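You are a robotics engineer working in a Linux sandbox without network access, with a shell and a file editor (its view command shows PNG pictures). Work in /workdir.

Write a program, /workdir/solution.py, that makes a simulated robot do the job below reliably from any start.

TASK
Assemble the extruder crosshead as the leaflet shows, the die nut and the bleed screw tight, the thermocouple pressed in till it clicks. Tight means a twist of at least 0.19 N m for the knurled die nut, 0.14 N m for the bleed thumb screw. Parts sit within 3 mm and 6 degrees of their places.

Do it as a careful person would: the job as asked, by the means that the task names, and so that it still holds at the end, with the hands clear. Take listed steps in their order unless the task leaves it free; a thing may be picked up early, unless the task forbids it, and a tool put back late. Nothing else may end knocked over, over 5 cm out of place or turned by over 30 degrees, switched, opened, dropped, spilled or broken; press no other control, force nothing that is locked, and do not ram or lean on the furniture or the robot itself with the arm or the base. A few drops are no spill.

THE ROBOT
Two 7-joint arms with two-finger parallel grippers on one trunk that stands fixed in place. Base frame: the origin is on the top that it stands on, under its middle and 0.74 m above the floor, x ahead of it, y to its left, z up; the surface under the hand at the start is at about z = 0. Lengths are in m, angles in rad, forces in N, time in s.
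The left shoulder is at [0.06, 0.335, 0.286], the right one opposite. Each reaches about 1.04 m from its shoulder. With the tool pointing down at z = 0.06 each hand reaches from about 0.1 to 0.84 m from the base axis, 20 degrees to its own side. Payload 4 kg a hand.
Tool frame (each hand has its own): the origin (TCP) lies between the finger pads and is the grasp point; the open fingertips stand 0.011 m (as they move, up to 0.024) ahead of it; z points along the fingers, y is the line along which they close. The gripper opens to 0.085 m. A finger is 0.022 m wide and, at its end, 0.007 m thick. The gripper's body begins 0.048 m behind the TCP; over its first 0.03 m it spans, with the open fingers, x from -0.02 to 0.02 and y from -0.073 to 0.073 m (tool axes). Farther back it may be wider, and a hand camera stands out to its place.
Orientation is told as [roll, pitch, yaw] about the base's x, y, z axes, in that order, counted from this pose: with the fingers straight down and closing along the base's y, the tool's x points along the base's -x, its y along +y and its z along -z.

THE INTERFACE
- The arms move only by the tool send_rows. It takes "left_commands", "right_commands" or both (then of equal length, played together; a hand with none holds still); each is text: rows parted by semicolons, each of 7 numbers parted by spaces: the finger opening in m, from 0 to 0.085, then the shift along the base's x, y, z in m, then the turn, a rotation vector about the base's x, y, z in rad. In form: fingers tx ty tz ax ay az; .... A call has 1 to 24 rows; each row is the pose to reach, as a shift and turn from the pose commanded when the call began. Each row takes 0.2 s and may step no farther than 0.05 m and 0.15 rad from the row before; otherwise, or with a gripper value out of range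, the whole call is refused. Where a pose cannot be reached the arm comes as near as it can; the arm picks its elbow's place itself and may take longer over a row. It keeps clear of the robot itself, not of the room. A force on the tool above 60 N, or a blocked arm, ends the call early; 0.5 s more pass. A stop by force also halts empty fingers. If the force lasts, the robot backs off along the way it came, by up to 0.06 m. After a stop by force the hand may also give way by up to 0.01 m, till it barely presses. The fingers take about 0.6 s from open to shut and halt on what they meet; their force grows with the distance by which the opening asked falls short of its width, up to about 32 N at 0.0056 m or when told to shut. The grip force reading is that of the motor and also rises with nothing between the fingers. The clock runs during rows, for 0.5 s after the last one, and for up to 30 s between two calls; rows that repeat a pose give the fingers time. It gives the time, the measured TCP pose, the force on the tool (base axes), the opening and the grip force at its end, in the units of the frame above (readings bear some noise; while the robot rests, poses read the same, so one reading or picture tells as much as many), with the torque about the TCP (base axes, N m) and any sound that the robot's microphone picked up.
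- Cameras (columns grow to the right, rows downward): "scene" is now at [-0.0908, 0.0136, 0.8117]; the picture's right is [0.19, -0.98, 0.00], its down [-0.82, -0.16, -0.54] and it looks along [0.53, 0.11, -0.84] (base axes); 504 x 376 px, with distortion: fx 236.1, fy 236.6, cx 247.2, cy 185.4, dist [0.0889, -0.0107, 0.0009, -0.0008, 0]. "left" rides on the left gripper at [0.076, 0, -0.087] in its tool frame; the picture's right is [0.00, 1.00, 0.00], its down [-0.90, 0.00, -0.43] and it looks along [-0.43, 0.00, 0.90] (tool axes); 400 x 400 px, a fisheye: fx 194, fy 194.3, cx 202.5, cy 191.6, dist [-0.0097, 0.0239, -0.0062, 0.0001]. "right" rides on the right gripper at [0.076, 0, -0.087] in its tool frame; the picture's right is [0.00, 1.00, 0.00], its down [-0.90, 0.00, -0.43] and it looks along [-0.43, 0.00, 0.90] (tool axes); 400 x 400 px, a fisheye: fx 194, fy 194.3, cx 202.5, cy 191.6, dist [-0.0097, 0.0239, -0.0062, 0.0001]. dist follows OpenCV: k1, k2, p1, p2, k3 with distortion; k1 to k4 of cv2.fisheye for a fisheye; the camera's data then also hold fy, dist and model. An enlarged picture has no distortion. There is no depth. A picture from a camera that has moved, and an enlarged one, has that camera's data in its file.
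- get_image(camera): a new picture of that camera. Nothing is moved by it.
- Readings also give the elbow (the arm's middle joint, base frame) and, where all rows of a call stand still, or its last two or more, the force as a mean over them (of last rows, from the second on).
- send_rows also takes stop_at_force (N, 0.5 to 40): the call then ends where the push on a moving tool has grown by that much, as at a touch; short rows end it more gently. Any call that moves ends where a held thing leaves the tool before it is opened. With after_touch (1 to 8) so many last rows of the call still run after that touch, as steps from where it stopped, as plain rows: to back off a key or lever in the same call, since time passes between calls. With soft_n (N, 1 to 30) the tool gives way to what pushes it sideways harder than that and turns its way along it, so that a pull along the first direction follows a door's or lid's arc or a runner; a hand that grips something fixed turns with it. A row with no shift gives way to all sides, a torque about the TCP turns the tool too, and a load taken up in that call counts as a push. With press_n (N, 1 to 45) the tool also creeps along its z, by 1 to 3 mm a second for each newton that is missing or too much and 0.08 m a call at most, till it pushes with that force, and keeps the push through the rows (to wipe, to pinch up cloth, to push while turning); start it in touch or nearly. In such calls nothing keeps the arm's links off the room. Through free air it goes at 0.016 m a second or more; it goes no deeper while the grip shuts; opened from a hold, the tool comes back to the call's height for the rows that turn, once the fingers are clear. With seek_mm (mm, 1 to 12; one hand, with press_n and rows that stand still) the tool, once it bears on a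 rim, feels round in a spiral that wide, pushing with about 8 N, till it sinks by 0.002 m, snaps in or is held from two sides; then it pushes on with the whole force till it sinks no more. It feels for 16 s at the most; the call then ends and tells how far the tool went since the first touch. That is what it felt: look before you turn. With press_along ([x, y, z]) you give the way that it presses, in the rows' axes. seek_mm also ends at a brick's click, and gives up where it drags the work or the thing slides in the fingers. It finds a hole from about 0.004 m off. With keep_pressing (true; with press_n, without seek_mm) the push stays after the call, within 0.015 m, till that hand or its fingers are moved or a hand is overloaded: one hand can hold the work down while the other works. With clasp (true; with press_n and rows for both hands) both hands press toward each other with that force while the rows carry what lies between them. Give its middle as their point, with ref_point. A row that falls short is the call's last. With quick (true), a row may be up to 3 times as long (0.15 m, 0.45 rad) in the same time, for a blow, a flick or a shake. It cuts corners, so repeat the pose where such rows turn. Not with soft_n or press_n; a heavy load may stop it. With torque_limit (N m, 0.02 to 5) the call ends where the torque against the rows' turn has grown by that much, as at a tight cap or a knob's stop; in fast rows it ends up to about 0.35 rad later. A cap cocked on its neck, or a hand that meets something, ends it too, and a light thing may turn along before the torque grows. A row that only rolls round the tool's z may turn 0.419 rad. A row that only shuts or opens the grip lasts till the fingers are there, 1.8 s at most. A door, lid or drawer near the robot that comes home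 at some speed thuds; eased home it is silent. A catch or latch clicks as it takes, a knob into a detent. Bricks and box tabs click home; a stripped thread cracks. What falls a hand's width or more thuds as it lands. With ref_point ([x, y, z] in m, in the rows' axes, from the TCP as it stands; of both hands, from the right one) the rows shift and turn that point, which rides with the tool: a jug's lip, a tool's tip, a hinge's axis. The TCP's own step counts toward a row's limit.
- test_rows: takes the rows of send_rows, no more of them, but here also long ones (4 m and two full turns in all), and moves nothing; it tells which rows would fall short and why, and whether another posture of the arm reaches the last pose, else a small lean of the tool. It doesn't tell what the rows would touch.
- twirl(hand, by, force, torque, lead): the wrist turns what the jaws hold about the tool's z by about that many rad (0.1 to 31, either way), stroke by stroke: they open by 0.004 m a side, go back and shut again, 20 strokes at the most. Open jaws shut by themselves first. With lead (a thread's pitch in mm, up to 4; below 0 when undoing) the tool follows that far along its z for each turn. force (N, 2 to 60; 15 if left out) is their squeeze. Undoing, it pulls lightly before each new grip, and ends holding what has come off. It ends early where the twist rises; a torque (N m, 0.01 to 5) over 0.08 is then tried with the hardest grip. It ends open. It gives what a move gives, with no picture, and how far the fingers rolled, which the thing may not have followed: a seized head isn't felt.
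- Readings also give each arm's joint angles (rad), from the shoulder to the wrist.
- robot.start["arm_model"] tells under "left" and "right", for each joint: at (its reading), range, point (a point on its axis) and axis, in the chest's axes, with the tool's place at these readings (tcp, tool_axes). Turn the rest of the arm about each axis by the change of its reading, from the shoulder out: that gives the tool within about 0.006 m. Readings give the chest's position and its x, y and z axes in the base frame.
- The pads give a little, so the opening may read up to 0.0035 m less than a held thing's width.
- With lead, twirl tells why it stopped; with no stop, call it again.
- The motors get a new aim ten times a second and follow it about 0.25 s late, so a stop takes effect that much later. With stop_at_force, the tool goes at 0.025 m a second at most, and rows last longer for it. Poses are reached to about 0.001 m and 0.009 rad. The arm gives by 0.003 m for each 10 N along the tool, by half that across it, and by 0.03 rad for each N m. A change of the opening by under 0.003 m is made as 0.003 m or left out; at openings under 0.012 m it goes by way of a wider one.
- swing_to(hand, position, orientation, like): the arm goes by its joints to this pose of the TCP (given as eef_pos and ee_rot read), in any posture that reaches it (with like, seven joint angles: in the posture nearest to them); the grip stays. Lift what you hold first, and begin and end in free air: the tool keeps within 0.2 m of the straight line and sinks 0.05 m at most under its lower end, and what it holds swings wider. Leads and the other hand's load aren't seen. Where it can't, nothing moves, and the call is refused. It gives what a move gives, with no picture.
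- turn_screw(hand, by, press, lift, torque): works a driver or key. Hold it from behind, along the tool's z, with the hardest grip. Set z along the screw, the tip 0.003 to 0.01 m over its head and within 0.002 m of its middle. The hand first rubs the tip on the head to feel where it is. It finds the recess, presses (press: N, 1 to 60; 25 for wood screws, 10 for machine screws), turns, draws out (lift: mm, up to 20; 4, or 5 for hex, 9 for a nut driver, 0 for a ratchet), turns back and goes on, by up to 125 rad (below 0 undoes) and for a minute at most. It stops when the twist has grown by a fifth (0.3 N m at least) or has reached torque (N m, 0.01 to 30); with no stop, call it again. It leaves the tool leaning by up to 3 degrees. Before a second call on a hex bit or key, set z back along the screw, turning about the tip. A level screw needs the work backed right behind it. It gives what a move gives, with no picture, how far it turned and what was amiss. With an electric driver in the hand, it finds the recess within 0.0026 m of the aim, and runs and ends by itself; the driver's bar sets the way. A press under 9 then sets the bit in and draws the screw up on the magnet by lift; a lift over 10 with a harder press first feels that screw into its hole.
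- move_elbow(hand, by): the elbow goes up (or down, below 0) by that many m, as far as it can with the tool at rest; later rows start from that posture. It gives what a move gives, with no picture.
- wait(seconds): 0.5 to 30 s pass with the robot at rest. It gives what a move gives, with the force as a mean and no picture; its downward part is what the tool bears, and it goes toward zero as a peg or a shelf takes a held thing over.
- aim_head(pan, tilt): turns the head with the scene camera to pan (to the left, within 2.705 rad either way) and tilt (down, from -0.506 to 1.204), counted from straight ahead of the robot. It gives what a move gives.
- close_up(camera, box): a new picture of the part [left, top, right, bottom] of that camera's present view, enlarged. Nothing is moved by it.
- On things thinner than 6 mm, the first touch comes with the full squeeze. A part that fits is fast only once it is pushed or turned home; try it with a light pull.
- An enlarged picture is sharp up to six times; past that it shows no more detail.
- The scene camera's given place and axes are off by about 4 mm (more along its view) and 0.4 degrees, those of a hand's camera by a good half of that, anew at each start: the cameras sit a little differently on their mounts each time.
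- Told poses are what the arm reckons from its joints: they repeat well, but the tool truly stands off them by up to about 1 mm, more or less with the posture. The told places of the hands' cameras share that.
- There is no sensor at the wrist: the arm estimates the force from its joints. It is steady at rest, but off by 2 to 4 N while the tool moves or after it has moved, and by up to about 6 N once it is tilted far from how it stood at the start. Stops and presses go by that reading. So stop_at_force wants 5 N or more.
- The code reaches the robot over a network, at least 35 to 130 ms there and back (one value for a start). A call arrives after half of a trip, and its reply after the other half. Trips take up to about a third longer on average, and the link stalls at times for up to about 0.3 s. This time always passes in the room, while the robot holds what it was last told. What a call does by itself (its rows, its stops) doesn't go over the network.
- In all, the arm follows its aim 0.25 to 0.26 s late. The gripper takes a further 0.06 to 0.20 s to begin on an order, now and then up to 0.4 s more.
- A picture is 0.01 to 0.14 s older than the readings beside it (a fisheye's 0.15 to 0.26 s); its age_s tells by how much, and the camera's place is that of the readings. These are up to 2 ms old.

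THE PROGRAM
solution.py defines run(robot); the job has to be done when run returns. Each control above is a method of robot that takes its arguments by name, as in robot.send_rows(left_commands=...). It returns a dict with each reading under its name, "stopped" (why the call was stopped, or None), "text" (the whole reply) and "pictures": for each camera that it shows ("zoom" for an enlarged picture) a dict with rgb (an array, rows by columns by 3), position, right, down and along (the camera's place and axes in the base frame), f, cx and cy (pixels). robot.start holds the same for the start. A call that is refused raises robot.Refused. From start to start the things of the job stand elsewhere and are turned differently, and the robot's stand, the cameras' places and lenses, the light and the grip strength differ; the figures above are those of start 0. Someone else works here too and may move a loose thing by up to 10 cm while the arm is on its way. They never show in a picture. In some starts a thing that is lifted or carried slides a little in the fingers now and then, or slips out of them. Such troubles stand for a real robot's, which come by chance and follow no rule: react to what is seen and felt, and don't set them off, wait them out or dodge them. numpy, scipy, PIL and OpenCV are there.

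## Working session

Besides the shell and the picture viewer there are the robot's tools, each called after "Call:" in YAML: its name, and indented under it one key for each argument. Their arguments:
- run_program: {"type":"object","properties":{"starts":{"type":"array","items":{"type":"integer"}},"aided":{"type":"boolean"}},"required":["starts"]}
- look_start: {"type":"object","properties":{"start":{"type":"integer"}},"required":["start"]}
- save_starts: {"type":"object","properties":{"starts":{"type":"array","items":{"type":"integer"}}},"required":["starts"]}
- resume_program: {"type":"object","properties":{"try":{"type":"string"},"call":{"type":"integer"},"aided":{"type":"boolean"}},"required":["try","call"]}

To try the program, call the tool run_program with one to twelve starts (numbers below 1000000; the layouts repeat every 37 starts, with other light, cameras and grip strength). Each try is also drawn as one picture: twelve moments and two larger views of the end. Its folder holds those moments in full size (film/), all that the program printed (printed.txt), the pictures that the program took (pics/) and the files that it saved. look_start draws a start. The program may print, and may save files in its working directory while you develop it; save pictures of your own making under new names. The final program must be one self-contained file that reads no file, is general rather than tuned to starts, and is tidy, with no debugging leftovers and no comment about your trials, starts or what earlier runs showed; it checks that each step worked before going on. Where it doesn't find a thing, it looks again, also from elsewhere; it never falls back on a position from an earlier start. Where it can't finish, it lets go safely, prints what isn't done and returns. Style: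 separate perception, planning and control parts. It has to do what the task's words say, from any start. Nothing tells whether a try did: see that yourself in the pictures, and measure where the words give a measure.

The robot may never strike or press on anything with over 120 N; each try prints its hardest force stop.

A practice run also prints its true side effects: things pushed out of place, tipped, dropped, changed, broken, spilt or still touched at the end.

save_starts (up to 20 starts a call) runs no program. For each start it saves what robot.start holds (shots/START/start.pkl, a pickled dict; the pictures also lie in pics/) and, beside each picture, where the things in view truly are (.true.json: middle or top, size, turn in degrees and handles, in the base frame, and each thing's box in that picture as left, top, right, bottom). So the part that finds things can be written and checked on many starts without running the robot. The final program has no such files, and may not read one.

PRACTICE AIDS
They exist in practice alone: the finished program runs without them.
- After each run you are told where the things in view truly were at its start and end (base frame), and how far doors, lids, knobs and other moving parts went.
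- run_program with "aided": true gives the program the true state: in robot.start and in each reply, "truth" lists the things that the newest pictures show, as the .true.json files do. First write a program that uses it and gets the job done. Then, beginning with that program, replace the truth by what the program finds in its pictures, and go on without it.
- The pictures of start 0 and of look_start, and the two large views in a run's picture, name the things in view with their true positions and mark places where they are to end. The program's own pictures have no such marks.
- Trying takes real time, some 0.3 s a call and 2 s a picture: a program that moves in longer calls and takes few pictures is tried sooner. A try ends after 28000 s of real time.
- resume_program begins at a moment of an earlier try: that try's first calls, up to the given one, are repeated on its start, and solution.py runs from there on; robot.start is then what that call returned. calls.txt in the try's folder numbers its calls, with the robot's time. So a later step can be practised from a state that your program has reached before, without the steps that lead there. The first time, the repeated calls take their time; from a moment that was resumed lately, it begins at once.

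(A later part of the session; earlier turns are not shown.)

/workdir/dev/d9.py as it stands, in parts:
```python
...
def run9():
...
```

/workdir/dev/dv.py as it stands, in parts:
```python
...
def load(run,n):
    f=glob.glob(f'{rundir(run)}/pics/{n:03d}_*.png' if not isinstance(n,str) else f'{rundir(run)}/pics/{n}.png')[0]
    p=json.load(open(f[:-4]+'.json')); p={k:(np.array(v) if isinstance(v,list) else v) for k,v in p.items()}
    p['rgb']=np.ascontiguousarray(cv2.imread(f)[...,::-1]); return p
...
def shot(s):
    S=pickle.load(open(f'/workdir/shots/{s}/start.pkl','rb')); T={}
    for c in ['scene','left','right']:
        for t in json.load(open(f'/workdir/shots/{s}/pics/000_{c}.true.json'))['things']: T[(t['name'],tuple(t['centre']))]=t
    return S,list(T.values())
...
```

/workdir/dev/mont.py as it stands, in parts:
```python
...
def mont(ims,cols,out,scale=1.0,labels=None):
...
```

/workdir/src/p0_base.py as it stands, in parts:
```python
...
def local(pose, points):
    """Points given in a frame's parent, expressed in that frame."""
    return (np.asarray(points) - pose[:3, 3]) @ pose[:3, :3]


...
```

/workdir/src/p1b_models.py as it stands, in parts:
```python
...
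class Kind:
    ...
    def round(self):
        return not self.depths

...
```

```bash
cd /workdir; cat dev/dv.py dev/d9.py dev/logx.py dev/x1.py dev/t8.py dev/t6.py dev/train.py dev/build.sh dev/mont.py; nproc; free -g; ls runs shots/0 shots/0/pics
```

```text
import sys,os,re,glob,json,pickle,time; sys.path.insert(0,'/workdir/dev')
for _f in sorted(glob.glob('/workdir/src/p*.py')): exec(compile(open(_f).read(),_f,'exec'))
from mont import mont
np.set_printoptions(precision=4,suppress=True,linewidth=170)
def rundir(run): 
    g=glob.glob(f'/workdir/runs/{run}')+sorted(glob.glob(f'/workdir/runs/{run}*')); return g[0]
def load(run,n):
    f=glob.glob(f'{rundir(run)}/pics/{n:03d}_*.png' if not isinstance(n,str) else f'{rundir(run)}/pics/{n}.png')[0]
    p=json.load(open(f[:-4]+'.json')); p={k:(np.array(v) if isinstance(v,list) else v) for k,v in p.items()}
    p['rgb']=np.ascontiguousarray(cv2.imread(f)[...,::-1]); return p
def zooms(run): return sorted(int(f.split('/')[-1].split('_')[0]) for f in glob.glob(f'{rundir(run)}/pics/*zoom.png'))
def shot(s):
    S=pickle.load(open(f'/workdir/shots/{s}/start.pkl','rb')); T={}
    for c in ['scene','left','right']:
        for t in json.load(open(f'/workdir/shots/{s}/pics/000_{c}.true.json'))['things']: T[(t['name'],tuple(t['centre']))]=t
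    return S,list(T.values())
def overlay(view,bodies,screens=(),scale=1,gamma=0.7,crop=None):
    im=(255*(view.rgb[...,::-1]/255.)**gamma).astype(np.uint8); im=cv2.resize(im,None,fx=scale,fy=scale,interpolation=cv2.INTER_CUBIC); allp=[]
    for b in bodies:
        o=Outline(view,b,screens,0); off,w=o.matches()
        for p,f,k in zip(o.pixels,off,w):
            q=(p+0.5)*scale-0.5; allp.append(q); cv2.circle(im,(int(q[0]*16),int(q[1]*16)),12,(0,255,0) if abs(f)<1.3 and k>0.2 else (0,0,255),-1,cv2.LINE_AA,4)
    if crop and allp:
        a=np.array(allp); lo=np.maximum(a.min(0)-15,0).astype(int); hi=(a.max(0)+15).astype(int); im=im[lo[1]:hi[1],lo[0]:hi[0]]; k=crop/max(im.shape[:2]); im=cv2.resize(im,None,fx=k,fy=k,interpolation=cv2.INTER_AREA)
    return im
def rectify(v,o,u,w,ur,vr,s=8,grid=5,gamma=0.7):
    U,V=np.meshgrid(np.arange(ur[0]*s,ur[1]*s)/s,np.arange(vr[1]*s,vr[0]*s,-1)/s)
    X=np.array(o)+(U[...,None]*np.array(u)+V[...,None]*np.array(w))/1000
    im=cv2.remap(np.ascontiguousarray(v.rgb[...,::-1]),v.project(X).astype(np.float32),None,cv2.INTER_CUBIC)
    im=(255*(im/255.)**gamma).astype(np.uint8); ov=im.copy()
    if grid:
      for a in range(-(-ur[0]//grid)*grid,ur[1],grid):
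        x=int((a-ur[0])*s); cv2.line(ov,(x,0),(x,9999),(255,255,0),1)
        if a%(2*grid)==0: [cv2.putText(i,str(a),(x-6,im.shape[0]-4),0,0.4,(0,0,255),1) for i in (im,ov)]
      for a in range(-(-vr[0]//grid)*grid,vr[1],grid):
        y=int((vr[1]-a)*s); cv2.line(ov,(0,y),(9999,y),(255,255,0),1)
        if a%(2*grid)==0: [cv2.putText(i,str(a),(2,y+4),0,0.4,(0,0,255),1) for i in (im,ov)]
    return cv2.addWeighted(im,0.75,ov,0.25,0)
def dimfit(make,par,free,items,reaches,pose_spread,cams=0):
    """dev: fit model dimensions. items: list of (view, camkey, posekey); pose_spread: {posekey:(pose,spread6)}"""
    pk=list(pose_spread); ck=sorted({c for _,c,_ in items if c is not None}); par=dict(par)
    poses={k:v[0] for k,v in pose_spread.items()}; mounts={c:np.eye(4) for c in ck}; mounts[None]=np.eye(4)
    acc=np.zeros(6*len(pk)+6*len(ck)+len(free))
    sp=np.r_[np.concatenate([pose_spread[k][1] for k in pk]),np.tile([.002]*3+[.004]*3,len(ck)),[2.0]*len(free)]
    for reach in reaches:
        sh=make(par); lines=[]
        for v,c,k in items: v.pose=v.told@mounts[c]; lines.append(Outline(v,Body(sh,poses[k]),getattr(v,'screens',()),reach))
        off,w=map(np.concatenate,zip(*(l.matches() for l in lines))); scale=np.concatenate([np.full(len(l.points),max(.5,l.reach/4)) for l in lines])
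        J=np.zeros((len(off),len(sp))); i0=0
        alt=[make({**par,f:par[f]+0.02}) for f in free]
        for l,(v,c,k) in zip(lines,items):
            s=slice(i0,i0+len(l.points)); i0=s.stop
            if not len(l.points): continue
            def d(pts,P,C): return ((v.project(placed(P,pts),C)-l.pixels)*l.normals).sum(1)
            for j in range(6):
                e=np.zeros(6); a=6*pk.index(k)+j; e[j]=sp[a]*.01; J[s,a]=d(l.points,nudged(poses[k],e),v.pose)/.01
                if c is not None: a=6*len(pk)+6*ck.index(c)+j; e[j]=sp[a]*.01; J[s,a]=d(l.points,poses[k],nudged(v.pose,e))/.01
            from scipy.spatial import cKDTree
            eye=local(poses[k],v.eye); spc=max(4*l.grain,.8*MM)
            for j,a in enumerate(alt):
                p,t=a.edges(eye,spc); i=cKDTree(p).query(l.points)[1]; dd=p[i]-l.points; dd-=t[i]*(dd*t[i]).sum(1)[:,None]
                dd[np.linalg.norm(dd,axis=1)>5e-5]=0
                J[s,len(sp)-len(free)+j]=d(l.points+dd,poses[k],v.pose)/.01
        ch=np.zeros(len(sp))
        for _ in range(8):
            r=off-J@ch; tr=0.1*w/(scale**2+r**2)/(1+(r/(3*scale))**2); H=J.T*tr@J+np.eye(len(sp)); ch=np.linalg.solve(H,J.T*tr@off-acc/sp)
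        ch*=sp; acc+=ch
        for i,k in enumerate(pk): poses[k]=nudged(poses[k],ch[6*i:6*i+6])
        for i,c in enumerate(ck): mounts[c]=nudged(mounts[c],ch[6*len(pk)+6*i:][:6])
        for i,f in enumerate(free): par[f]+=ch[len(sp)-len(free)+i]
    sd=np.sqrt(np.diag(np.linalg.inv(H)))*sp
    print('rms px',np.sqrt(np.median(r[w>.5]**2)),' '.join('%s=%.2f(%.2f)'%(f,par[f],sd[len(sp)-len(free)+i]) for i,f in enumerate(free)))
    for v,c,k in items: v.pose=v.told@mounts[c]
    return par,poses,mounts
KEY=dict(zip(['heater','slide','thermo','screw','flow','tip','cup','extrusion','ring','nut'],KINDS))
def truepart(t):
    for k,kind in KEY.items():
        if k in t['name']:
            R=turn(EZ,np.radians(t['yaw']))@turn(EY,np.radians(t['tilt'])); c=np.array(t['centre'],float)
            P=frame(c-R[:,2]*kind.height/2,R)
            if t['foot_top_z'][0]<0.002: P[2,3]-=placed(P,kind.shape.skin(.002))[:,2].min()
            return Part(kind.shape,P,kind)
def trueleaf(T):
    L=[t for t in T if t['name']=='leaflet'][0]; return Body(LEAFLET,frame([*L['centre'][:2],0],turn(EZ,np.radians(L['yaw']))))
from dv import *
def run9():
    z=zooms('009_start5'); out=[]; w=85; h=None
    for l in open(rundir('009_start5')+'/log.txt'):
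        m=re.search(r' (l|r) .*w(\d+\.\d)',l)
        if l.startswith('  #') and m: h,w=m.group(1),float(m.group(2))
        if 'close_up' in l:
            v=View(load('009_start5',z[len(out)])); v.tool=v.told@inverse(HAND_CAMERA); v.robot=[Body(hand_shape(round(w)),v.tool)]; v.h=h; v.w=w; out.append(v)
        if l.startswith('TRUTH'): out[-1].t=eval(l[6:])
    return out
if __name__=='__main__':
    V=run9(); print(len(V)); S,T=shot(5); print({t['name'][-8:]:t['size'] for t in T})
    X=frame((.2498,-.0612,0),turn(EZ,np.radians(-89.78)))
    idx=[2,5,8,11,14,17,19,29,32,35,38,41,44,56]
    items=[]
    for i in idx:
        v=V[i]; n=min(13,(i+1)//3) if i<20 else 13; v.screens=[Part(s.kind.shape,s.pose(Body(CROSSHEAD,X)),s.kind) for s in SEATS[:n]]; items.append((v,v.h,0))
    par,poses,mounts=dimfit(lambda p:CROSSHEAD,{},[],items,[.004,.003,.002,.001,.0005,.0003],{0:(X,[.002,.002,1e-5,1e-5,1e-5,.01])})
    print(poses[0][:3,3],[(k,m[:3,3]*1000,np.degrees(Rotation.from_matrix(m[:3,:3]).as_rotvec())) for k,m in mounts.items()])
    pickle.dump((poses[0],mounts),open('/workdir/dev/m9.pkl','wb'))
    mont([overlay(V[i],[Body(CROSSHEAD,poses[0])]+V[i].screens[-1:],V[i].screens[:-1],scale=1.2) for i in (2,14,17,29,38,56,32,8)],4,'/workdir/pics/m.png')

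# ---- dev logging
import time, pickle, traceback
np.set_printoptions(precision=4,suppress=True,linewidth=200)
LOG=open('log.txt','w')
def log(*a): print(*a,file=LOG,flush=True)
_call=Rig.call; NC=[0]
def _logged(self,name,**k):
    h=k.get('hand') or ('left' if 'left_commands' in k else 'right' if 'right_commands' in k else None)
    opts={a:b for a,b in k.items() if a not in('left_commands','right_commands','hand','position','orientation','like')}
    NC[0]+=1
    try: r=_call(self,name,**k)
    except self.robot.Refused as e: log('  #%d'%NC[0],name,h,'REFUSED',e,self.joints[h].round(2) if h else '',np.round(k.get('like',0),2)); raise
    if h:
        extra=np.round(self.joints[h]-k['like'],2) if 'like' in k else self.joints[h].round(2)
        log('  #%d'%NC[0],'%.1f'%r['time_s'],name,h[0],opts or '',(self.tool(h)[:3,3]*1000).round(1),'w%.1f'%(self.width(h)*1000),'F',self.force(h).round(1),'q',extra,r['stopped'] or '')
        known=('time_s','left_','right_','chest','head','left j','right j')
        for l in r['text'].split('\n'):
            if l.strip() and not l.startswith(known): log('      |',l[:400])
    else: log('  #%d'%NC[0],name,opts)
    return r
Rig.call=_logged
KEY=dict(zip(['heater','slide','thermo','screw','flow','tip','cup','extrusion','ring','nut'],KINDS))
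def truepart(t):
    for k,kind in KEY.items():
        if k in t['name']:
            R=turn(EZ,np.radians(t['yaw']))@turn(EY,np.radians(t['tilt'])); c=np.array(t['centre'],float)
            P=frame(c-R[:,2]*kind.height/2,R)
            if t['foot_top_z'][0]<0.002: P[2,3]-=placed(P,kind.shape.skin(.002))[:,2].min()
            return Part(kind.shape,P,kind)
def run(robot):
    rig=Rig(robot); T=robot.start['truth']
    x,y,a={0:(.2498,-.0612,-89.78)}[0]
    sc=Scene(Body(CROSSHEAD,frame((x,y,0),turn(EZ,np.radians(a))))); sc.seen[:]=True
    L=[t for t in T if t['name']=='leaflet'][0]; sc.leaflet=Body(LEAFLET,frame([*L['centre'][:2],0],turn(EZ,np.radians(L['yaw']))))
    sc.loose=[truepart(t) for t in T if t['name']!='leaflet']; pl=Planner(rig.arms,sc)
    def travel(h,q,pts,part=None):
        if np.abs(q-rig.joints[h]).max()<0.06: return
        r=pl.space(h,rig.joints[other(h)],part).route(rig.joints[h],q,pts)
        for q in r or [q]:
            if not rig.swing(h,q):
                q0=rig.joints[h]; rig.move(h,*[rig.arms[h].tool_pose(q0+(q-q0)*s) for s in np.linspace(.1,1,10)])
    def park(h): travel(h,pl.parked(h,rig.joints),hand_points(85))
    def truth(kind,near):
        c=[t for t in rig.readings['truth'] if t['name']!='leaflet' and truepart(t).kind is kind]
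        if c: t=min(c,key=lambda t:level_distance(t['centre'],near)); log('TRUTH',t); return truepart(t)
    for h in HANDS: park(h)
    rig.call('wait',seconds=.5)
    for h in HANDS: rig.call('get_image',camera=h)
    rig.call('get_image',camera='scene')
    for seat in SEATS:
      try:
        kind=seat.kind; log('=====',kind.name); p=[p for p in sc.loose if p.kind is kind][0]
        leg=pl.leg(p,seat,rig.joints); h=leg.hand; g=leg.grip; log('leg',h,g.pitch,g.pose[:3,3],leg.target.enclosed)
        park(other(h)); rig.fingers(h,g.opening(TAKING_GAP)*MM)
        travel(h,leg.pick.joints,hand_points(g.opening(TAKING_GAP)))
        rig.move(h,leg.pick.hover,rest=2); rig.close_up(h,p.middle,.13)
        p2=truth(kind,p.middle); d=p2.middle-p.middle
        if np.linalg.norm(d)>.002: rig.move(h,shifted(leg.pick.hover,d)); log('MOVED',d)
        tool=shifted(leg.pick.tool,d); way=unit(leg.pick.hover[:3,3]-leg.pick.tool[:3,3])
        rig.move(h,shifted(tool,way*.02)); rig.move(h,tool,stop_at_force=10)
        rig.fingers(h,0); held=Grip(inverse(p2.pose)@rig.tool(h),g.width)
        rig.move(h,shifted(tool,way*.01),shifted(leg.pick.hover,d)); sc.loose.remove(p)
        st=pl.seat_station(seat,pl.spaces(rig.joints)); b=min(st.stops(h,g),key=lambda s:s.cost+effort(rig.joints[h],s.joints))
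        travel(h,b.joints,np.vstack([hand_points(g.opening(0)),local(g.pose,p.shape.skin(.006))]))
        home=b.tool@inverse(g.pose)
        if kind.round:
            sp=[home@frame(axes=turn(EZ,a))@held.pose for a in np.radians(np.arange(0,360,1))]; goal=min(sp,key=lambda P:np.linalg.norm(rotation_between(P,b.tool)))
        else: goal=min([home@frame(axes=turn(EZ,a))@held.pose for a in (0,np.pi)],key=lambda P:np.linalg.norm(rotation_between(P,b.tool)))
        def above(): return ((rig.tool(h)[:3,3]-goal[:3,3])*1000).round(1)
        rig.move(h,shifted(goal,EZ*(seat.clear+8)*MM),rest=2); rig.close_up(h,home[:3,3]+EZ*(seat.clear+10)*MM,.12); log('hover',above(),rotation_between(goal,rig.tool(h))); truth(kind,home[:3,3])
        r=rig.move(h,shifted(goal,-EZ*8*MM),stop_at_force=8); log('descent',above(),'mouth',seat.mouth)
        if above()[2]>seat.mouth-3 and not seat.twist:
            rig.stay(h,3,press_n=12,seek_mm=4,press_along=[0,0,-1]); log('seek',above())
            r=rig.move(h,shifted(rig.tool(h),-EZ*(above()[2]+8)*MM),stop_at_force=8); log('descent2',above())
        if kind is THERMOCOUPLE:
            for f in (12,20,30): rig.stay(h,8,press_n=f,press_along=[0,0,-1]); log('press',f,above())
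        if seat.twist:
            rig.close_up(h,home[:3,3]+EZ*.02,.12); truth(kind,home[:3,3])
            for k in range(8):
                r=rig.call('twirl',hand=h,by=6.28 if k<2 else 20,force=15,torque=seat.twist,lead=seat.lead); log('twirl',above(),rotation_between(goal,rig.tool(h)))
                rig.close_up(h,home[:3,3]+EZ*.02,.12); truth(kind,home[:3,3])
                if 'tight' in r['text'] or 'twist' in r['text'].split('left_eef')[0] and k>1: break
            rig.asked[h]=g.opening(LEAVING_GAP)*MM
        rig.fingers(h,g.opening(LEAVING_GAP)*MM)
        rig.move(h,shifted(rig.tool(h),EZ*.06),rest=2); rig.close_up(h,home[:3,3]+EZ*.04,.13); t=truth(kind,home[:3,3])
        if t: log('RESULT',kind.name,(local(sc.crosshead.pose,t.pose[:3,3])*1000).round(1))
        sc.fitted.append(st.part)
      except Exception: log(traceback.format_exc())
    park(h)
from train import *
res=pickle.load(open('bench0.pkl','rb'))
V=int(os.environ.get('V',0))
def build(s):
    S,T=shot(s); sc=Scene(Body(CROSSHEAD,res[s][0])); sc.leaflet=trueleaf(T); sc.loose=[truepart(t) for t in T if t['name']!='leaflet']; sc.seen[:]=True
    arms={h:Arm(S['arm_model'][h],np.array(S['chest position'])) for h in HANDS}
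    return S,sc,Planner(arms,sc)
def sim(s):
    S,sc,pl=build(s); J={h:np.array(S[h+'_joint angles']) for h in HANDS}; t0=time.time(); out=[]; nv=0
    def go(h,q,pts,part=None):
        sp=pl.space(h,J[other(h)],part); r=sp.route(J[h],q,pts)
        if V and (r is None or V>1):
            path=J[h]+np.linspace(0,1,12)[:,None]*(q-J[h]); print(h,J[h].round(2),q.round(2),(sp.arm_room(path)*1000).round(),(sp.whole_room(path,pts)*1000).round(),sep='\n  ')
        J[h]=q
        return '!' if r is None else '+'*(len(r)-1)
    out.append(''.join(go(h,pl.parked(h,J),hand_points(85)) for h in HANDS))
    for seat in SEATS:
        c=[p for p in sc.loose if p.kind is seat.kind]; w=seat.kind.name.split()[-1][:4]+':'
        if not c: out.append(w+'absent'); continue
        p=c[0]
        for k in range(4):
            leg=pl.leg(p,seat,J)
            if not leg: w+='NONE%s'%p.middle.round(2); break
            h=leg.hand; w+=go(other(h),pl.parked(other(h),J),hand_points(85))+h[0]+'%d'%leg.grip.pitch+go(h,leg.pick.joints,hand_points(leg.grip.opening(TAKING_GAP)))
            st=leg.target.stops(h,leg.grip); b=min(st,key=lambda x:x.cost+effort(J[h],x.joints))
            w+=go(h,b.joints,np.vstack([hand_points(leg.grip.opening(0)),local(leg.grip.pose,p.shape.skin(.006))]),p)+('(%.0f)'%leg.cost if leg.cost>4.5 else '')
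            sc.loose.remove(p); p=leg.target.part
            if leg.target.enclosed: sc.fitted.append(p); break
            sc.loose.append(p); w+='>%d>'%np.degrees(np.arccos(p.axis[2]))
        out.append(w)
    print(s,'%.0fs'%(time.time()-t0),' '.join(o for o in out if o and not re.fullmatch(r'\w+:[lr]0\+?',o)),flush=True)
if __name__=='__main__':

    for s in map(int,sys.argv[1:]): sim(s)
from train import *
res={}; ims=[]
for s in range(37):
    S,T=shot(s); B=robot_bodies(S); v=View(S['pictures']['scene']); t=time.time()
    x=find_crosshead(v,B); t=time.time()-t
    if x is None: print(s,'none'); continue
    r=settle(v,Body(RACK,x.pose@RACK_PLACE),B,10,3*MM,.03); L=trueleaf(T)
    l=settle(v,Body(LEAFLET,x.pose@frame((0,.29,0))),B+[x],24,10*MM,.2); l=settle(v,l.body,B+[x],6,6*MM,.03)
    yaw=lambda P: np.degrees(np.arctan2(P[1,0],P[0,0]))
    a=inverse(x.pose)@r.body.pose; b=inverse(x.pose)@L.pose; e=inverse(L.pose)@l.body.pose
    print(s,'%.1fs'%t,x.pose[:2,3].round(3),round(yaw(x.pose)),'rack',a[:2,3].round(3),round(yaw(a)),'%.1f'%r.quality,'leaf',b[:2,3].round(2),round(yaw(b)),'err',(e[:2,3]*1000).round(),round(yaw(e)),'%.1f'%l.quality)
    res[s]=(x.pose,r.body.pose); ims.append(overlay(v,[x,r.body],scale=4,crop=240))
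pickle.dump(res,open('/workdir/dev/bench0.pkl','wb')); mont(ims,8,'/workdir/pics/m.png')
from dv import *
def gather(acc,view,body,screens,grain=None):
    g=grain or max(view.pixel_size(body.middle),0.0007); half=int(1.1*body.shape.radius/g)+1
    if half>150: g*=half/150; half=150
    p=Patch(view,square(view,body.middle,g,half),screens); L=looks_of(body,view.eye,p.rays)
    for k in np.unique(L[L>=0]):
        m=(cv2.erode(np.uint8(L==k),np.ones((3,3)))>0)&p.open
        t=p.tints[m]
        if len(t)>=3: acc.setdefault(k,[]).append(t[np.random.randint(len(t),size=min(len(t),30))])
def table(acc):
    T={}
    for i,m in enumerate(MATERIALS):
        r=[]
        for u in (0,1):
            a=acc.get(2*i+u) or acc.get(2*i+1-u); t=np.vstack(a); md=np.median(t,0); sp=np.maximum((np.percentile(t,88,axis=0)-np.percentile(t,12,axis=0))/2.35,[.15,.03,.03])
            r.append(tuple(float(x) for x in np.r_[md,sp].round(2)))
        T[m]=tuple(r)
    return T
def write(T):
    s=open('/workdir/src/p3_match.py').read(); a=s.index('TINTS = {'); b=s.index('MAT_SPREADS =')
    s=s[:a]+'TINTS = {\n'+',\n'.join(f'    "{m}": {v}' for m,v in T.items())+'}\n'+s[b:]; open('/workdir/src/p3_match.py','w').write(s); print(s[a:s.index('MAT_SPREADS =')])
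def robot_bodies(S):
    B=[TRUNK]
    for h in HANDS: B+=Arm(S['arm_model'][h],np.array(S['chest position'])).bodies(np.array(S[h+'_joint angles']),.085)
    return B
if __name__=='__main__':
    acc={}
    par,poses,mounts=pickle.load(open('/tmp/xh2.pkl','rb'))
    for r,P in poses.items():
        for n in zooms(r)[:15:3]: gather(acc,View(load(r,n)),Body(CROSSHEAD,P),[])
        for n in zooms(r)[15:18]: gather(acc,View(load(r,n)),Body(RACK,P@frame((-.2846,-.007,0))),[])
    for s in range(37):
        S,T=shot(s); B=robot_bodies(S)
        for c in ('scene','left','right'):
            v=View(S['pictures'][c]); gather(acc,v,trueleaf(T),B)
            if c!='scene':
                for t in T:
                    if t['name']!='leaflet': gather(acc,v,truepart(t),B+[trueleaf(T)],v.pixel_size(np.array(t['centre']))*.8)
    print({k:len(v) for k,v in acc.items()}); write(table(acc))
#!/bin/bash
# build.sh [dev files...] : solution.py = src + dev files
cd /workdir; cat src/p*.py > solution.py; for f in "$@"; do cat dev/$f >> solution.py; done; python3 -m py_compile solution.py && wc -l solution.py
import sys,cv2,numpy as np,glob
def mont(ims,cols,out,scale=1.0,labels=None):
    H=max(i.shape[0] for i in ims); W=max(i.shape[1] for i in ims)
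    rows=(len(ims)+cols-1)//cols
    M=np.zeros((rows*H,cols*W,3),np.uint8)
    for k,i in enumerate(ims):
        i=i.copy()
        if labels: cv2.putText(i,str(labels[k]),(3,14),0,0.5,(0,255,255),1)
        M[k//cols*H:k//cols*H+i.shape[0],k%cols*W:k%cols*W+i.shape[1]]=i
    if scale!=1: M=cv2.resize(M,None,fx=scale,fy=scale,interpolation=cv2.INTER_AREA if scale<1 else cv2.INTER_CUBIC)
    cv2.imwrite(out,M)
if __name__=='__main__':
    run=sys.argv[1]; cols=int(sys.argv[2]); scale=float(sys.argv[3]); sel=sys.argv[4:]
    d=sorted(glob.glob(f'/workdir/runs/{run}*'))[-1]
    fs=sorted(glob.glob(d+'/pics/*.png'))
    if sel and sel[0]=='zoom': fs=[f for f in fs if 'zoom' in f]; sel=sel[1:]
    if sel:
        ids=[]
        for s in sel:
            a=s.split('-'); ids+=list(range(int(a[0]),int(a[-1])+1))
        fs=[f for i in ids for f in fs if int(f.split('/')[-1].split('_')[0])==i]
    mont([cv2.imread(f) for f in fs],cols,'/workdir/pics/m.png',scale,[f.split('/')[-1][:-4] for f in fs]); print(len(fs))
2
               total        used        free      shared  buff/cache   available
Mem:               3           0           3           0           0           3
Swap:              0           0           0
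runs:
003_start5
004_start5
005_start5
006_start5
007_start5
008_start42
008_start5
008_start79
009_start5

shots/0:
pics
start.pkl

shots/0/pics:
000_left.json
000_left.png
000_left.true.json
000_right.json
000_right.png
000_right.true.json
000_scene.json
000_scene.png
000_scene.true.json
```

View /workdir/start0/pics/000_scene.png

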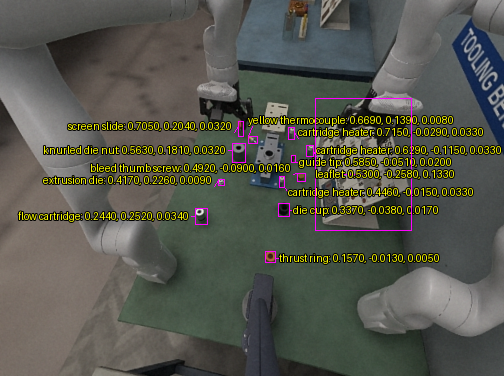

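```bash
cd /workdir; ls runs/009_start5 runs/009_start5/pics | head -40; head -60 runs/009_start5/log.txt | cut -c1-220
```

```text
runs/009_start5:
calls.txt
film
film.png
log.txt
pics
printed.txt
solution.py

runs/009_start5/pics:
000_left.json
000_left.png
000_right.json
000_right.png
000_scene.json
000_scene.png
005_left.json
005_left.png
006_right.json
006_right.png
007_scene.json
007_scene.png
012_zoom.json
012_zoom.png
020_zoom.json
020_zoom.png
025_zoom.json
025_zoom.png
030_zoom.json
030_zoom.png
039_zoom.json
039_zoom.png
044_zoom.json
044_zoom.png
049_zoom.json
049_zoom.png
057_zoom.json
057_zoom.png
062_zoom.json
062_zoom.png
  #1 4.0 swing_to l  [309.8 538.6 609.6] w85.1 F [ 2.7 -1.4  0. ] q [-0.01  0.   -0.    0.   -0.   -0.    0.  ] 
  #2 6.9 swing_to r  [ 309.7 -538.7  610.1] w85.1 F [ 0.1 -2.   0.7] q [-0.  0.  0. -0. -0.  0.  0.] 
  #3 wait {'seconds': 0.5}
  #4 get_image {'camera': 'left'}
  #5 get_image {'camera': 'right'}
  #6 get_image {'camera': 'scene'}
===== cartridge heater
leg right 0 [0.     0.     0.0692] True
  #7 10.8 send_rows r  [ 309.6 -538.7  609.7] w29.7 F [ 0.  -2.   0.9] q [-0.7  -0.3   0.    1.3  -0.    1.5   2.49] 
  #8 16.8 swing_to r  [134.9  72.7 169. ] w29.7 F [-0.1  0.5  0.3] q [-0.07  0.   -0.09 -0.    0.05 -0.   -0.05] 
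  #9 18.0 send_rows r  [135.2  73.  169.3] w29.7 F [-0.2  0.4  0.2] q [ 1.31  0.4  -0.09  1.84  0.05  0.9   2.15] 
  #10 close_up {'camera': 'right', 'box': [149, 115, 256, 222]}
TRUTH {'name': 'cartridge heater', 'centre': [0.135, 0.073, 0.033], 'size': [0.017, 0.017, 0.066], 'yaw': -20.0, 'tilt': 0, 'foot_top_z': [0.0, 0.066]}
  #11 19.5 send_rows r  [135.1  73.4  89.1] w29.7 F [-0.7  0.3  0.4] q [ 1.34  0.55 -0.07  1.93  0.06  0.67  2.14] 
  #12 20.9 send_rows r {'stop_at_force': 10} [134.7  72.3  69.7] w29.7 F [-0.9  0.5  0.7] q [ 1.32  0.58 -0.08  1.96  0.06  0.61  2.14] 
  #13 22.3 send_rows r  [134.8  72.4  69.9] w16.5 F [-0.8  0.5  1.1] q [ 1.32  0.58 -0.08  1.96  0.06  0.61  2.14] 
  #14 23.9 send_rows r  [134.4  73.5 168.6] w16.5 F [-1.1  0.5 -0.9] q [ 1.32  0.4  -0.09  1.84  0.05  0.9   2.15] 
  #15 25.2 swing_to r  [214.9 -27.  169.9] w16.5 F [-1.5  0.7  0.1] q [ 0.02 -0.    0.02  0.   -0.01 -0.    0.01] 
  #16 26.7 send_rows r  [213.6 -26.2 144.1] w16.5 F [-1.3  1.2  0.8] q [ 1.11  0.31  0.02  2.09 -0.01  0.74  2.05] 
  #17 close_up {'camera': 'right', 'box': [135, 127, 270, 262]}
hover [-0.6  0.6 49.2] [-0.007  -0.005   0.0015]
TRUTH {'name': 'cartridge heater', 'centre': [0.214, -0.026, 0.107], 'size': [0.017, 0.017, 0.066], 'yaw': -45.0, 'tilt': 1, 'foot_top_z': [0.074, 0.14]}
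  #18 29.7 send_rows r {'stop_at_force': 8} [214.8 -26.1  95.8] w16.5 F [-0.8  0.1  1.9] q [ 1.08  0.42 -0.    2.15 -0.01  0.57  2.07] stopped in row 3 (right hand): the force on the tool changed by as much as was asked;
      | stopped in row 3 (right hand): the force on the tool changed by as much as was asked; the commanded pose now lies on the row's line, as far along as the tool got
descent [0.6 0.7 0.9] mouth 41
  #19 30.9 send_rows r  [214.8 -26.2  95.7] w25.3 F [-0.8 -0.2  1.3] q [ 1.08  0.42 -0.    2.15 -0.01  0.57  2.07] 
  #20 32.5 send_rows r  [214.1 -26.5 155.8] w25.3 F [-0.8  0.6  0. ] q [ 1.07  0.29 -0.02  2.08 -0.    0.78  2.06] 
  #21 close_up {'camera': 'right', 'box': [137, 120, 267, 250]}
TRUTH {'name': 'cartridge heater', 'centre': [0.215, -0.026, 0.059], 'size': [0.017, 0.017, 0.066], 'yaw': -45.0, 'tilt': 0, 'foot_top_z': [0.026, 0.092]}
RESULT cartridge heater [-35.3 -34.7  26. ]
===== cartridge heater
leg right 0 [0.     0.     0.0692] True
  #22 33.7 send_rows r  [214.1 -26.5 155.6] w29.3 F [-0.8  0.6  0. ] q [ 1.07  0.29 -0.02  2.08 -0.    0.78  2.06] 
  #23 37.1 swing_to r  [365.4 203.6 168.7] w29.3 F [-0.8 -0.6  0. ] q [-0.01  0.01 -0.03 -0.01  0.02  0.01 -0.01] 
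  #24 38.3 send_rows r  [364.5 203.8 170. ] w29.3 F [-1.   0.3 -0.4] q [ 1.03  0.83 -0.04  1.02  0.02  1.28  2.17] 
  #25 close_up {'camera': 'right', 'box': [149, 116, 255, 222]}
TRUTH {'name': 'cartridge heater', 'centre': [0.365, 0.204, 0.033], 'size': [0.017, 0.017, 0.066], 'yaw': 65.0, 'tilt': 0, 'foot_top_z': [0.0, 0.066]}
  #26 39.8 send_rows r  [364.6 204.8  88.9] w29.3 F [-1.  -0.4 -0.4] q [ 1.04  0.92 -0.01  1.12  0.01  1.1   2.17] 
  #27 41.2 send_rows r {'stop_at_force': 10} [365.  204.   68.7] w29.3 F [-0.8  0.4  0.7] q [ 1.04  0.95 -0.02  1.14  0.02  1.06  2.17] 
  #28 42.4 send_rows r  [365.  204.1  68.9] w16.7 F [-0.8  0.6  1.2] q [ 1.04  0.95 -0.02  1.14  0.02  1.06  2.17] 
  #29 44.0 send_rows r  [365.8 203.3 169.2] w16.7 F [-0.6  0.5 -1.1] q [ 1.03  0.84 -0.04  1.01  0.03  1.29  2.16] 
  #30 47.1 swing_to r  [284.4 -26.7 170.1] w16.7 F [-0.4  0.2 -1.3] q [-0.05  0.   -0.07 -0.    0.03  0.   -0.03] 
  #31 48.5 send_rows r  [285.4 -25.5 143.1] w16.7 F [-1.  -0.2 -0.6] q [ 0.87  0.39 -0.07  1.98  0.04  0.78  2.17] 
  #32 close_up {'camera': 'right', 'box': [134, 125, 270, 261]}
hover [ 0.7  0.5 49.2] [0.     0.     0.0004]
TRUTH {'name': 'cartridge heater', 'centre': [0.285, -0.025, 0.107], 'size': [0.017, 0.017, 0.066], 'yaw': 60.0, 'tilt': 0, 'foot_top_z': [0.074, 0.14]}
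  #33 51.6 send_rows r {'stop_at_force': 8} [284.7 -25.8  95.2] w16.7 F [0.  0.5 1.6] q [ 0.9   0.48 -0.05  2.04  0.04  0.63  2.17] stopped in row 3 (right hand): the force on the tool changed by as much as was asked; th
      | stopped in row 3 (right hand): the force on the tool changed by as much as was asked; the commanded pose now lies on the row's line, as far along as the tool got
descent [0.  0.2 1.3] mouth 41
  #34 52.8 send_rows r  [284.4 -25.9  95. ] w25.5 F [-0.9  0.7  0.8] q [ 0.9   0.48 -0.05  2.04  0.04  0.63  2.17] 
  #35 54.4 send_rows r  [284.1 -25.3 155.3] w25.5 F [-0.3 -0.3 -0.3] q [ 0.88  0.36 -0.08  1.96  0.04  0.82  2.17] 
  #36 close_up {'camera': 'right', 'box': [136, 119, 267, 249]}
TRUTH {'name': 'cartridge heater', 'centre': [0.285, -0.025, 0.059], 'size': [0.017, 0.017, 0.066], 'yaw': 60.0, 'tilt': 0, 'foot_top_z': [0.026, 0.092]}
RESULT cartridge heater [-36.1  35.3  26. ]
===== cartridge heater
leg right 0 [0.     0.     0.0692] True
  #37 56.4 send_rows r  [284.  -25.4 155.1] w28.4 F [-0.3 -0.2 -0.3] q [ 0.88  0.36 -0.08  1.96  0.04  0.82  2.17] 
  #38 58.6 swing_to r  [ 84.7 150.5 168.8] w28.4 F [ 0.3 -0.7  0.9] q [-0.04  0.01 -0.06 -0.01  0.04  0.01 -0.04] 
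  #39 59.8 send_rows r  [ 85.3 149.8 170.1] w28.4 F [-0.8  0.4  0.4] q [ 1.47  0.53 -0.06  1.6   0.04  1.    2.11] 
  #40 close_up {'camera': 'right', 'box': [149, 115, 256, 221]}
```

```bash
cd /workdir; python3 dev/mont.py 009_start5 3 1.3 5 6 7; ls pics | head -50
```

```text
3
all0.png
all1.png
all2.png
m.png
m0.png
m1.png
m2.png
```

View /workdir/pics/m.png

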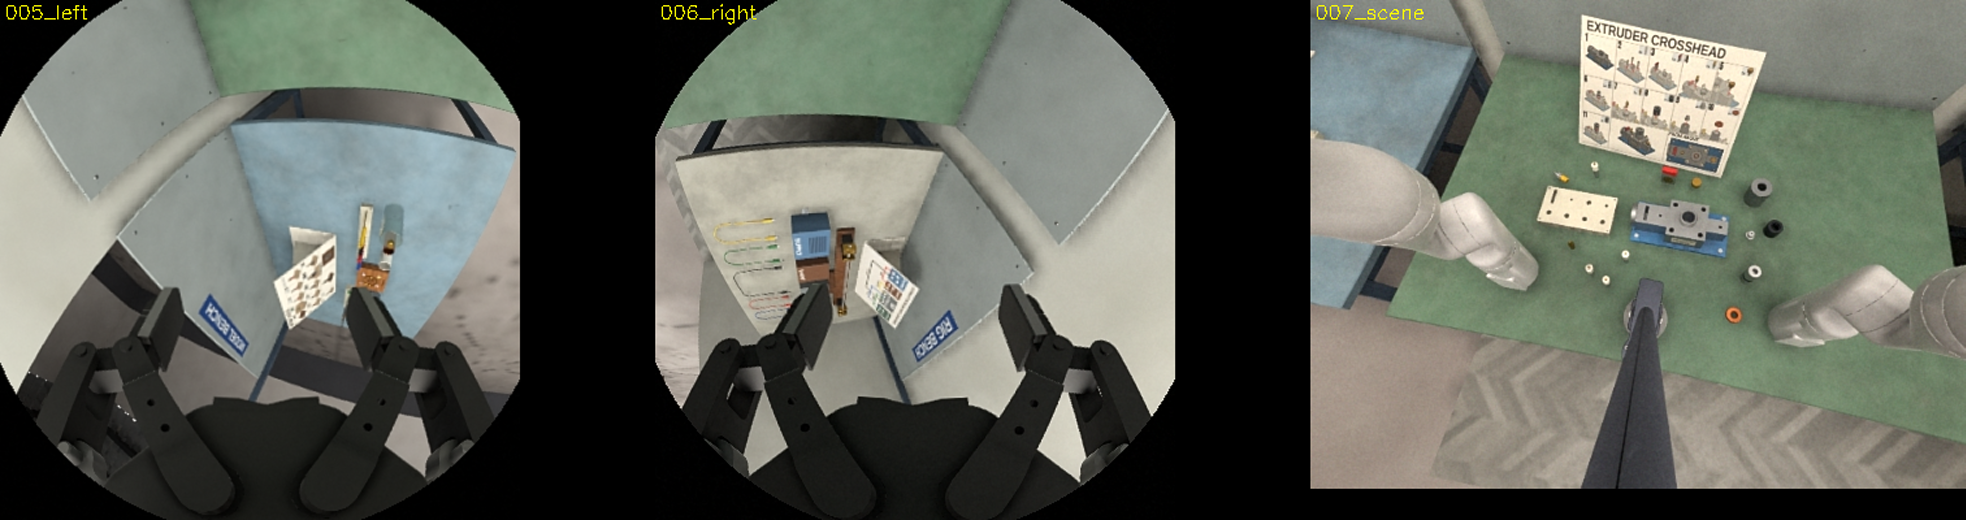

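```bash
cd /workdir/dev; export OMP_NUM_THREADS=1 OPENBLAS_NUM_THREADS=1; cat > t9.py <<'E'
from train import *
res=pickle.load(open('bench0.pkl','rb'))
im=np.full((900,1900,3),255,np.uint8)
A=[];B=[]
for s in range(37):
    S,T=shot(s); X=res[s][0]
    for t in T:
        c=np.array(t['centre']); l=local(X,c); col=(0,0,255) if t['name']=='leaflet' else (0,0,0)
        cv2.circle(im,(int(450-c[1]*800),int(850-c[0]*800)),3,col,-1); cv2.circle(im,(int(1400+l[0]*700),int(500-l[1]*700)),3,col,-1)
        if t['name']!='leaflet': A.append(c);B.append(l)
    cv2.circle(im,(int(450-X[1,3]*800),int(850-X[0,3]*800)),5,(255,0,0),-1)
    o=local(X,np.zeros(3)); cv2.circle(im,(int(1400+o[0]*700),int(500-o[1]*700)),5,(0,160,0),-1)
    print(s,X[:2,3].round(2),round(np.degrees(np.arctan2(X[1,0],X[0,0]))),len(T)-1,S['head pan, tilt'],S['pictures']['scene']['position'].round(3) if hasattr(S['pictures']['scene']['position'],'round') else '',S['arm_model']['left']['point'][0],end=' | ' if s%2==0 else '\n')
cv2.rectangle(im,(1400-458,500-350),(1400+451,500+245),(0,160,0),1)
cv2.circle(im,(450,850),40,(0,160,0),1)
print();print(np.min(A,0),np.max(A,0),np.min(B,0),np.max(B,0))
cv2.imwrite('/workdir/pics/m.png',cv2.resize(im,None,fx=.7,fy=.7,interpolation=cv2.INTER_AREA))
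E
python3 t9.py
```

```text
0 [0.54 0.05] 180 13 [0.195, 0.997] [-0.091  0.014  0.812] [0.06, 0.33, -0.1283] | 1 [0.35 0.21] -136 13 [0.293, 1.155] [-0.103  0.017  0.801] [0.06, 0.33, -0.1283]
2 [ 0.25 -0.06] -90 13 [0.051, 1.127] [-0.098  0.003  0.803] [0.06, 0.33, -0.1283] | 3 [0.2  0.19] -90 13 [0.565, 1.201] [-0.112  0.03   0.799] [0.06, 0.33, -0.1283]
4 [0.54 0.05] 180 13 [0.117, 0.939] [-0.086  0.009  0.816] [0.06, 0.33, -0.1283] | 5 [ 0.26 -0.06] -90 13 [0.194, 1.201] [-0.105  0.011  0.799] [0.06, 0.33, -0.1283]
6 [0.21 0.1 ] -90 13 [0.248, 1.1] [-0.098  0.016  0.805] [0.06, 0.33, -0.1283] | 7 [0.54 0.05] 180 13 [0.38, 0.874] [-0.088  0.029  0.821] [0.06, 0.33, -0.1283]
8 [ 0.25 -0.16] -90 13 [-0.419, 1.201] [-0.108 -0.023  0.799] [0.06, 0.33, -0.1283] | 9 [ 0.25 -0.16] -90 13 [-0.403, 1.201] [-0.108 -0.022  0.799] [0.06, 0.33, -0.1283]
10 [ 0.25 -0.06] -90 13 [0.079, 1.096] [-0.096  0.005  0.805] [0.06, 0.33, -0.1283] | 11 [ 0.26 -0.07] -90 13 [-0.215, 1.189] [-0.104 -0.012  0.8  ] [0.06, 0.33, -0.1283]
12 [ 0.15 -0.16] -90 12 [-0.354, 1.201] [-0.107 -0.02   0.799] [0.06, 0.33, -0.1283] | 13 [0.55 0.05] 180 13 [0.009, 0.99] [-0.089  0.001  0.812] [0.06, 0.33, -0.1283]
14 [ 0.25 -0.06] -90 13 [-0.101, 1.086] [-0.096 -0.006  0.806] [0.06, 0.33, -0.1283] | 15 [0.25 0.25] -90 13 [0.393, 1.108] [-0.102  0.024  0.804] [0.06, 0.33, -0.1283]
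16 [ 0.24 -0.17] -90 13 [-0.304, 1.049] [-0.096 -0.02   0.808] [0.06, 0.33, -0.1283] | 17 [ 0.26 -0.06] -90 13 [-0.126, 1.159] [-0.101 -0.007  0.801] [0.06, 0.33, -0.1283]
18 [ 0.25 -0.01] -90 13 [0.155, 1.089] [-0.096  0.01   0.806] [0.06, 0.33, -0.1283] | 19 [0.28 0.21] -134 13 [0.585, 1.059] [-0.105  0.037  0.807] [0.06, 0.33, -0.1283]
20 [ 0.25 -0.16] -90 13 [-0.312, 1.199] [-0.106 -0.017  0.799] [0.06, 0.33, -0.1283] | 21 [0.55 0.05] 180 12 [-0.019, 0.859] [-0.082 -0.002  0.822] [0.06, 0.33, -0.1283]
22 [0.25 0.04] -90 13 [0.07, 1.201] [-0.104  0.004  0.799] [0.06, 0.33, -0.1283] | 23 [ 0.25 -0.11] -90 13 [-0.038, 1.124] [-0.098 -0.002  0.803] [0.06, 0.33, -0.1283]
24 [ 0.25 -0.01] -90 13 [0.061, 1.201] [-0.104  0.004  0.799] [0.06, 0.33, -0.1283] | 25 [0.54 0.05] 180 13 [-0.283, 1.072] [-0.097 -0.018  0.807] [0.06, 0.33, -0.1283]
26 [ 0.26 -0.07] -90 13 [-0.072, 1.143] [-0.1   -0.004  0.802] [0.06, 0.33, -0.1283] | 27 [ 0.25 -0.06] -90 13 [-0.152, 1.175] [-0.102 -0.009  0.8  ] [0.06, 0.33, -0.1283]
28 [ 0.2  -0.06] -90 13 [-0.106, 1.114] [-0.098 -0.007  0.804] [0.06, 0.33, -0.1283] | 29 [ 0.24 -0.06] -90 13 [0.049, 1.089] [-0.096  0.003  0.806] [0.06, 0.33, -0.1283]
30 [0.25 0.04] -90 13 [0.047, 1.201] [-0.104  0.003  0.799] [0.06, 0.33, -0.1283] | 31 [0.54 0.05] 180 13 [-0.059, 0.981] [-0.089 -0.004  0.813] [0.06, 0.33, -0.1283]
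32 [0.34 0.21] -136 13 [0.387, 1.089] [-0.1    0.024  0.806] [0.06, 0.33, -0.1283] | 33 [0.35 0.21] -134 13 [0.656, 1.009] [-0.105  0.043  0.811] [0.06, 0.33, -0.1283]
34 [0.35 0.21] -134 13 [0.23, 1.1] [-0.098  0.015  0.805] [0.06, 0.33, -0.1283] | 35 [0.2  0.04] -90 13 [0.04, 1.241] [-0.107  0.002  0.797] [0.06, 0.33, -0.1283]
36 [ 0.21 -0.22] -90 13 [-0.487, 1.112] [-0.104 -0.029  0.804] [0.06, 0.33, -0.1283] | 
[-0.008 -0.608  0.005] [0.943 0.679 0.034] [-0.4952 -0.2533  0.005 ] [0.4667 0.2612 0.034 ]
```

View /workdir/pics/m.png

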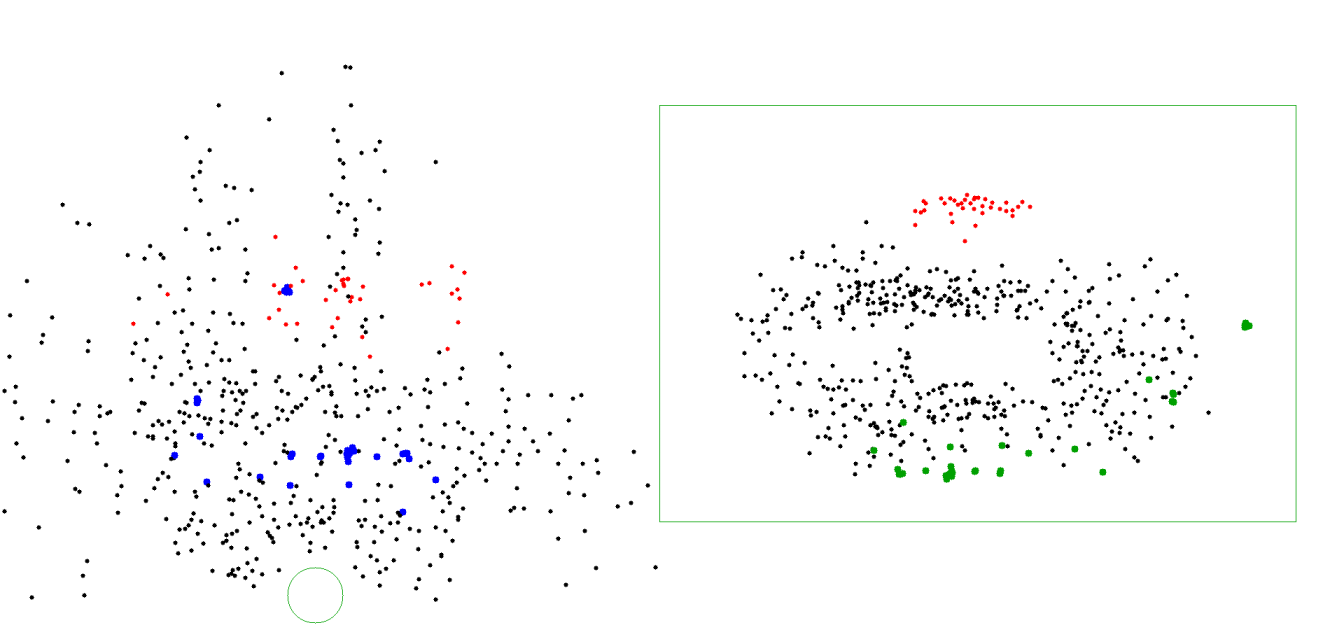

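```bash
cd /workdir/dev; export OMP_NUM_THREADS=1 OPENBLAS_NUM_THREADS=1; cat > t10.py <<'E'
from d9 import *
V=run9(); X,M=pickle.load(open('m9.pkl','rb'))
idx=[0,1,12,13,15,16,18,19,30,31,33,34,36,37,39,40,42,43,45,46]
mont([(255*(V[i].rgb[...,::-1]/255.)**.7).astype(np.uint8) for i in idx],5,'/workdir/pics/m.png',1,idx)
E
python3 t10.py
```

```text
(no output)
```

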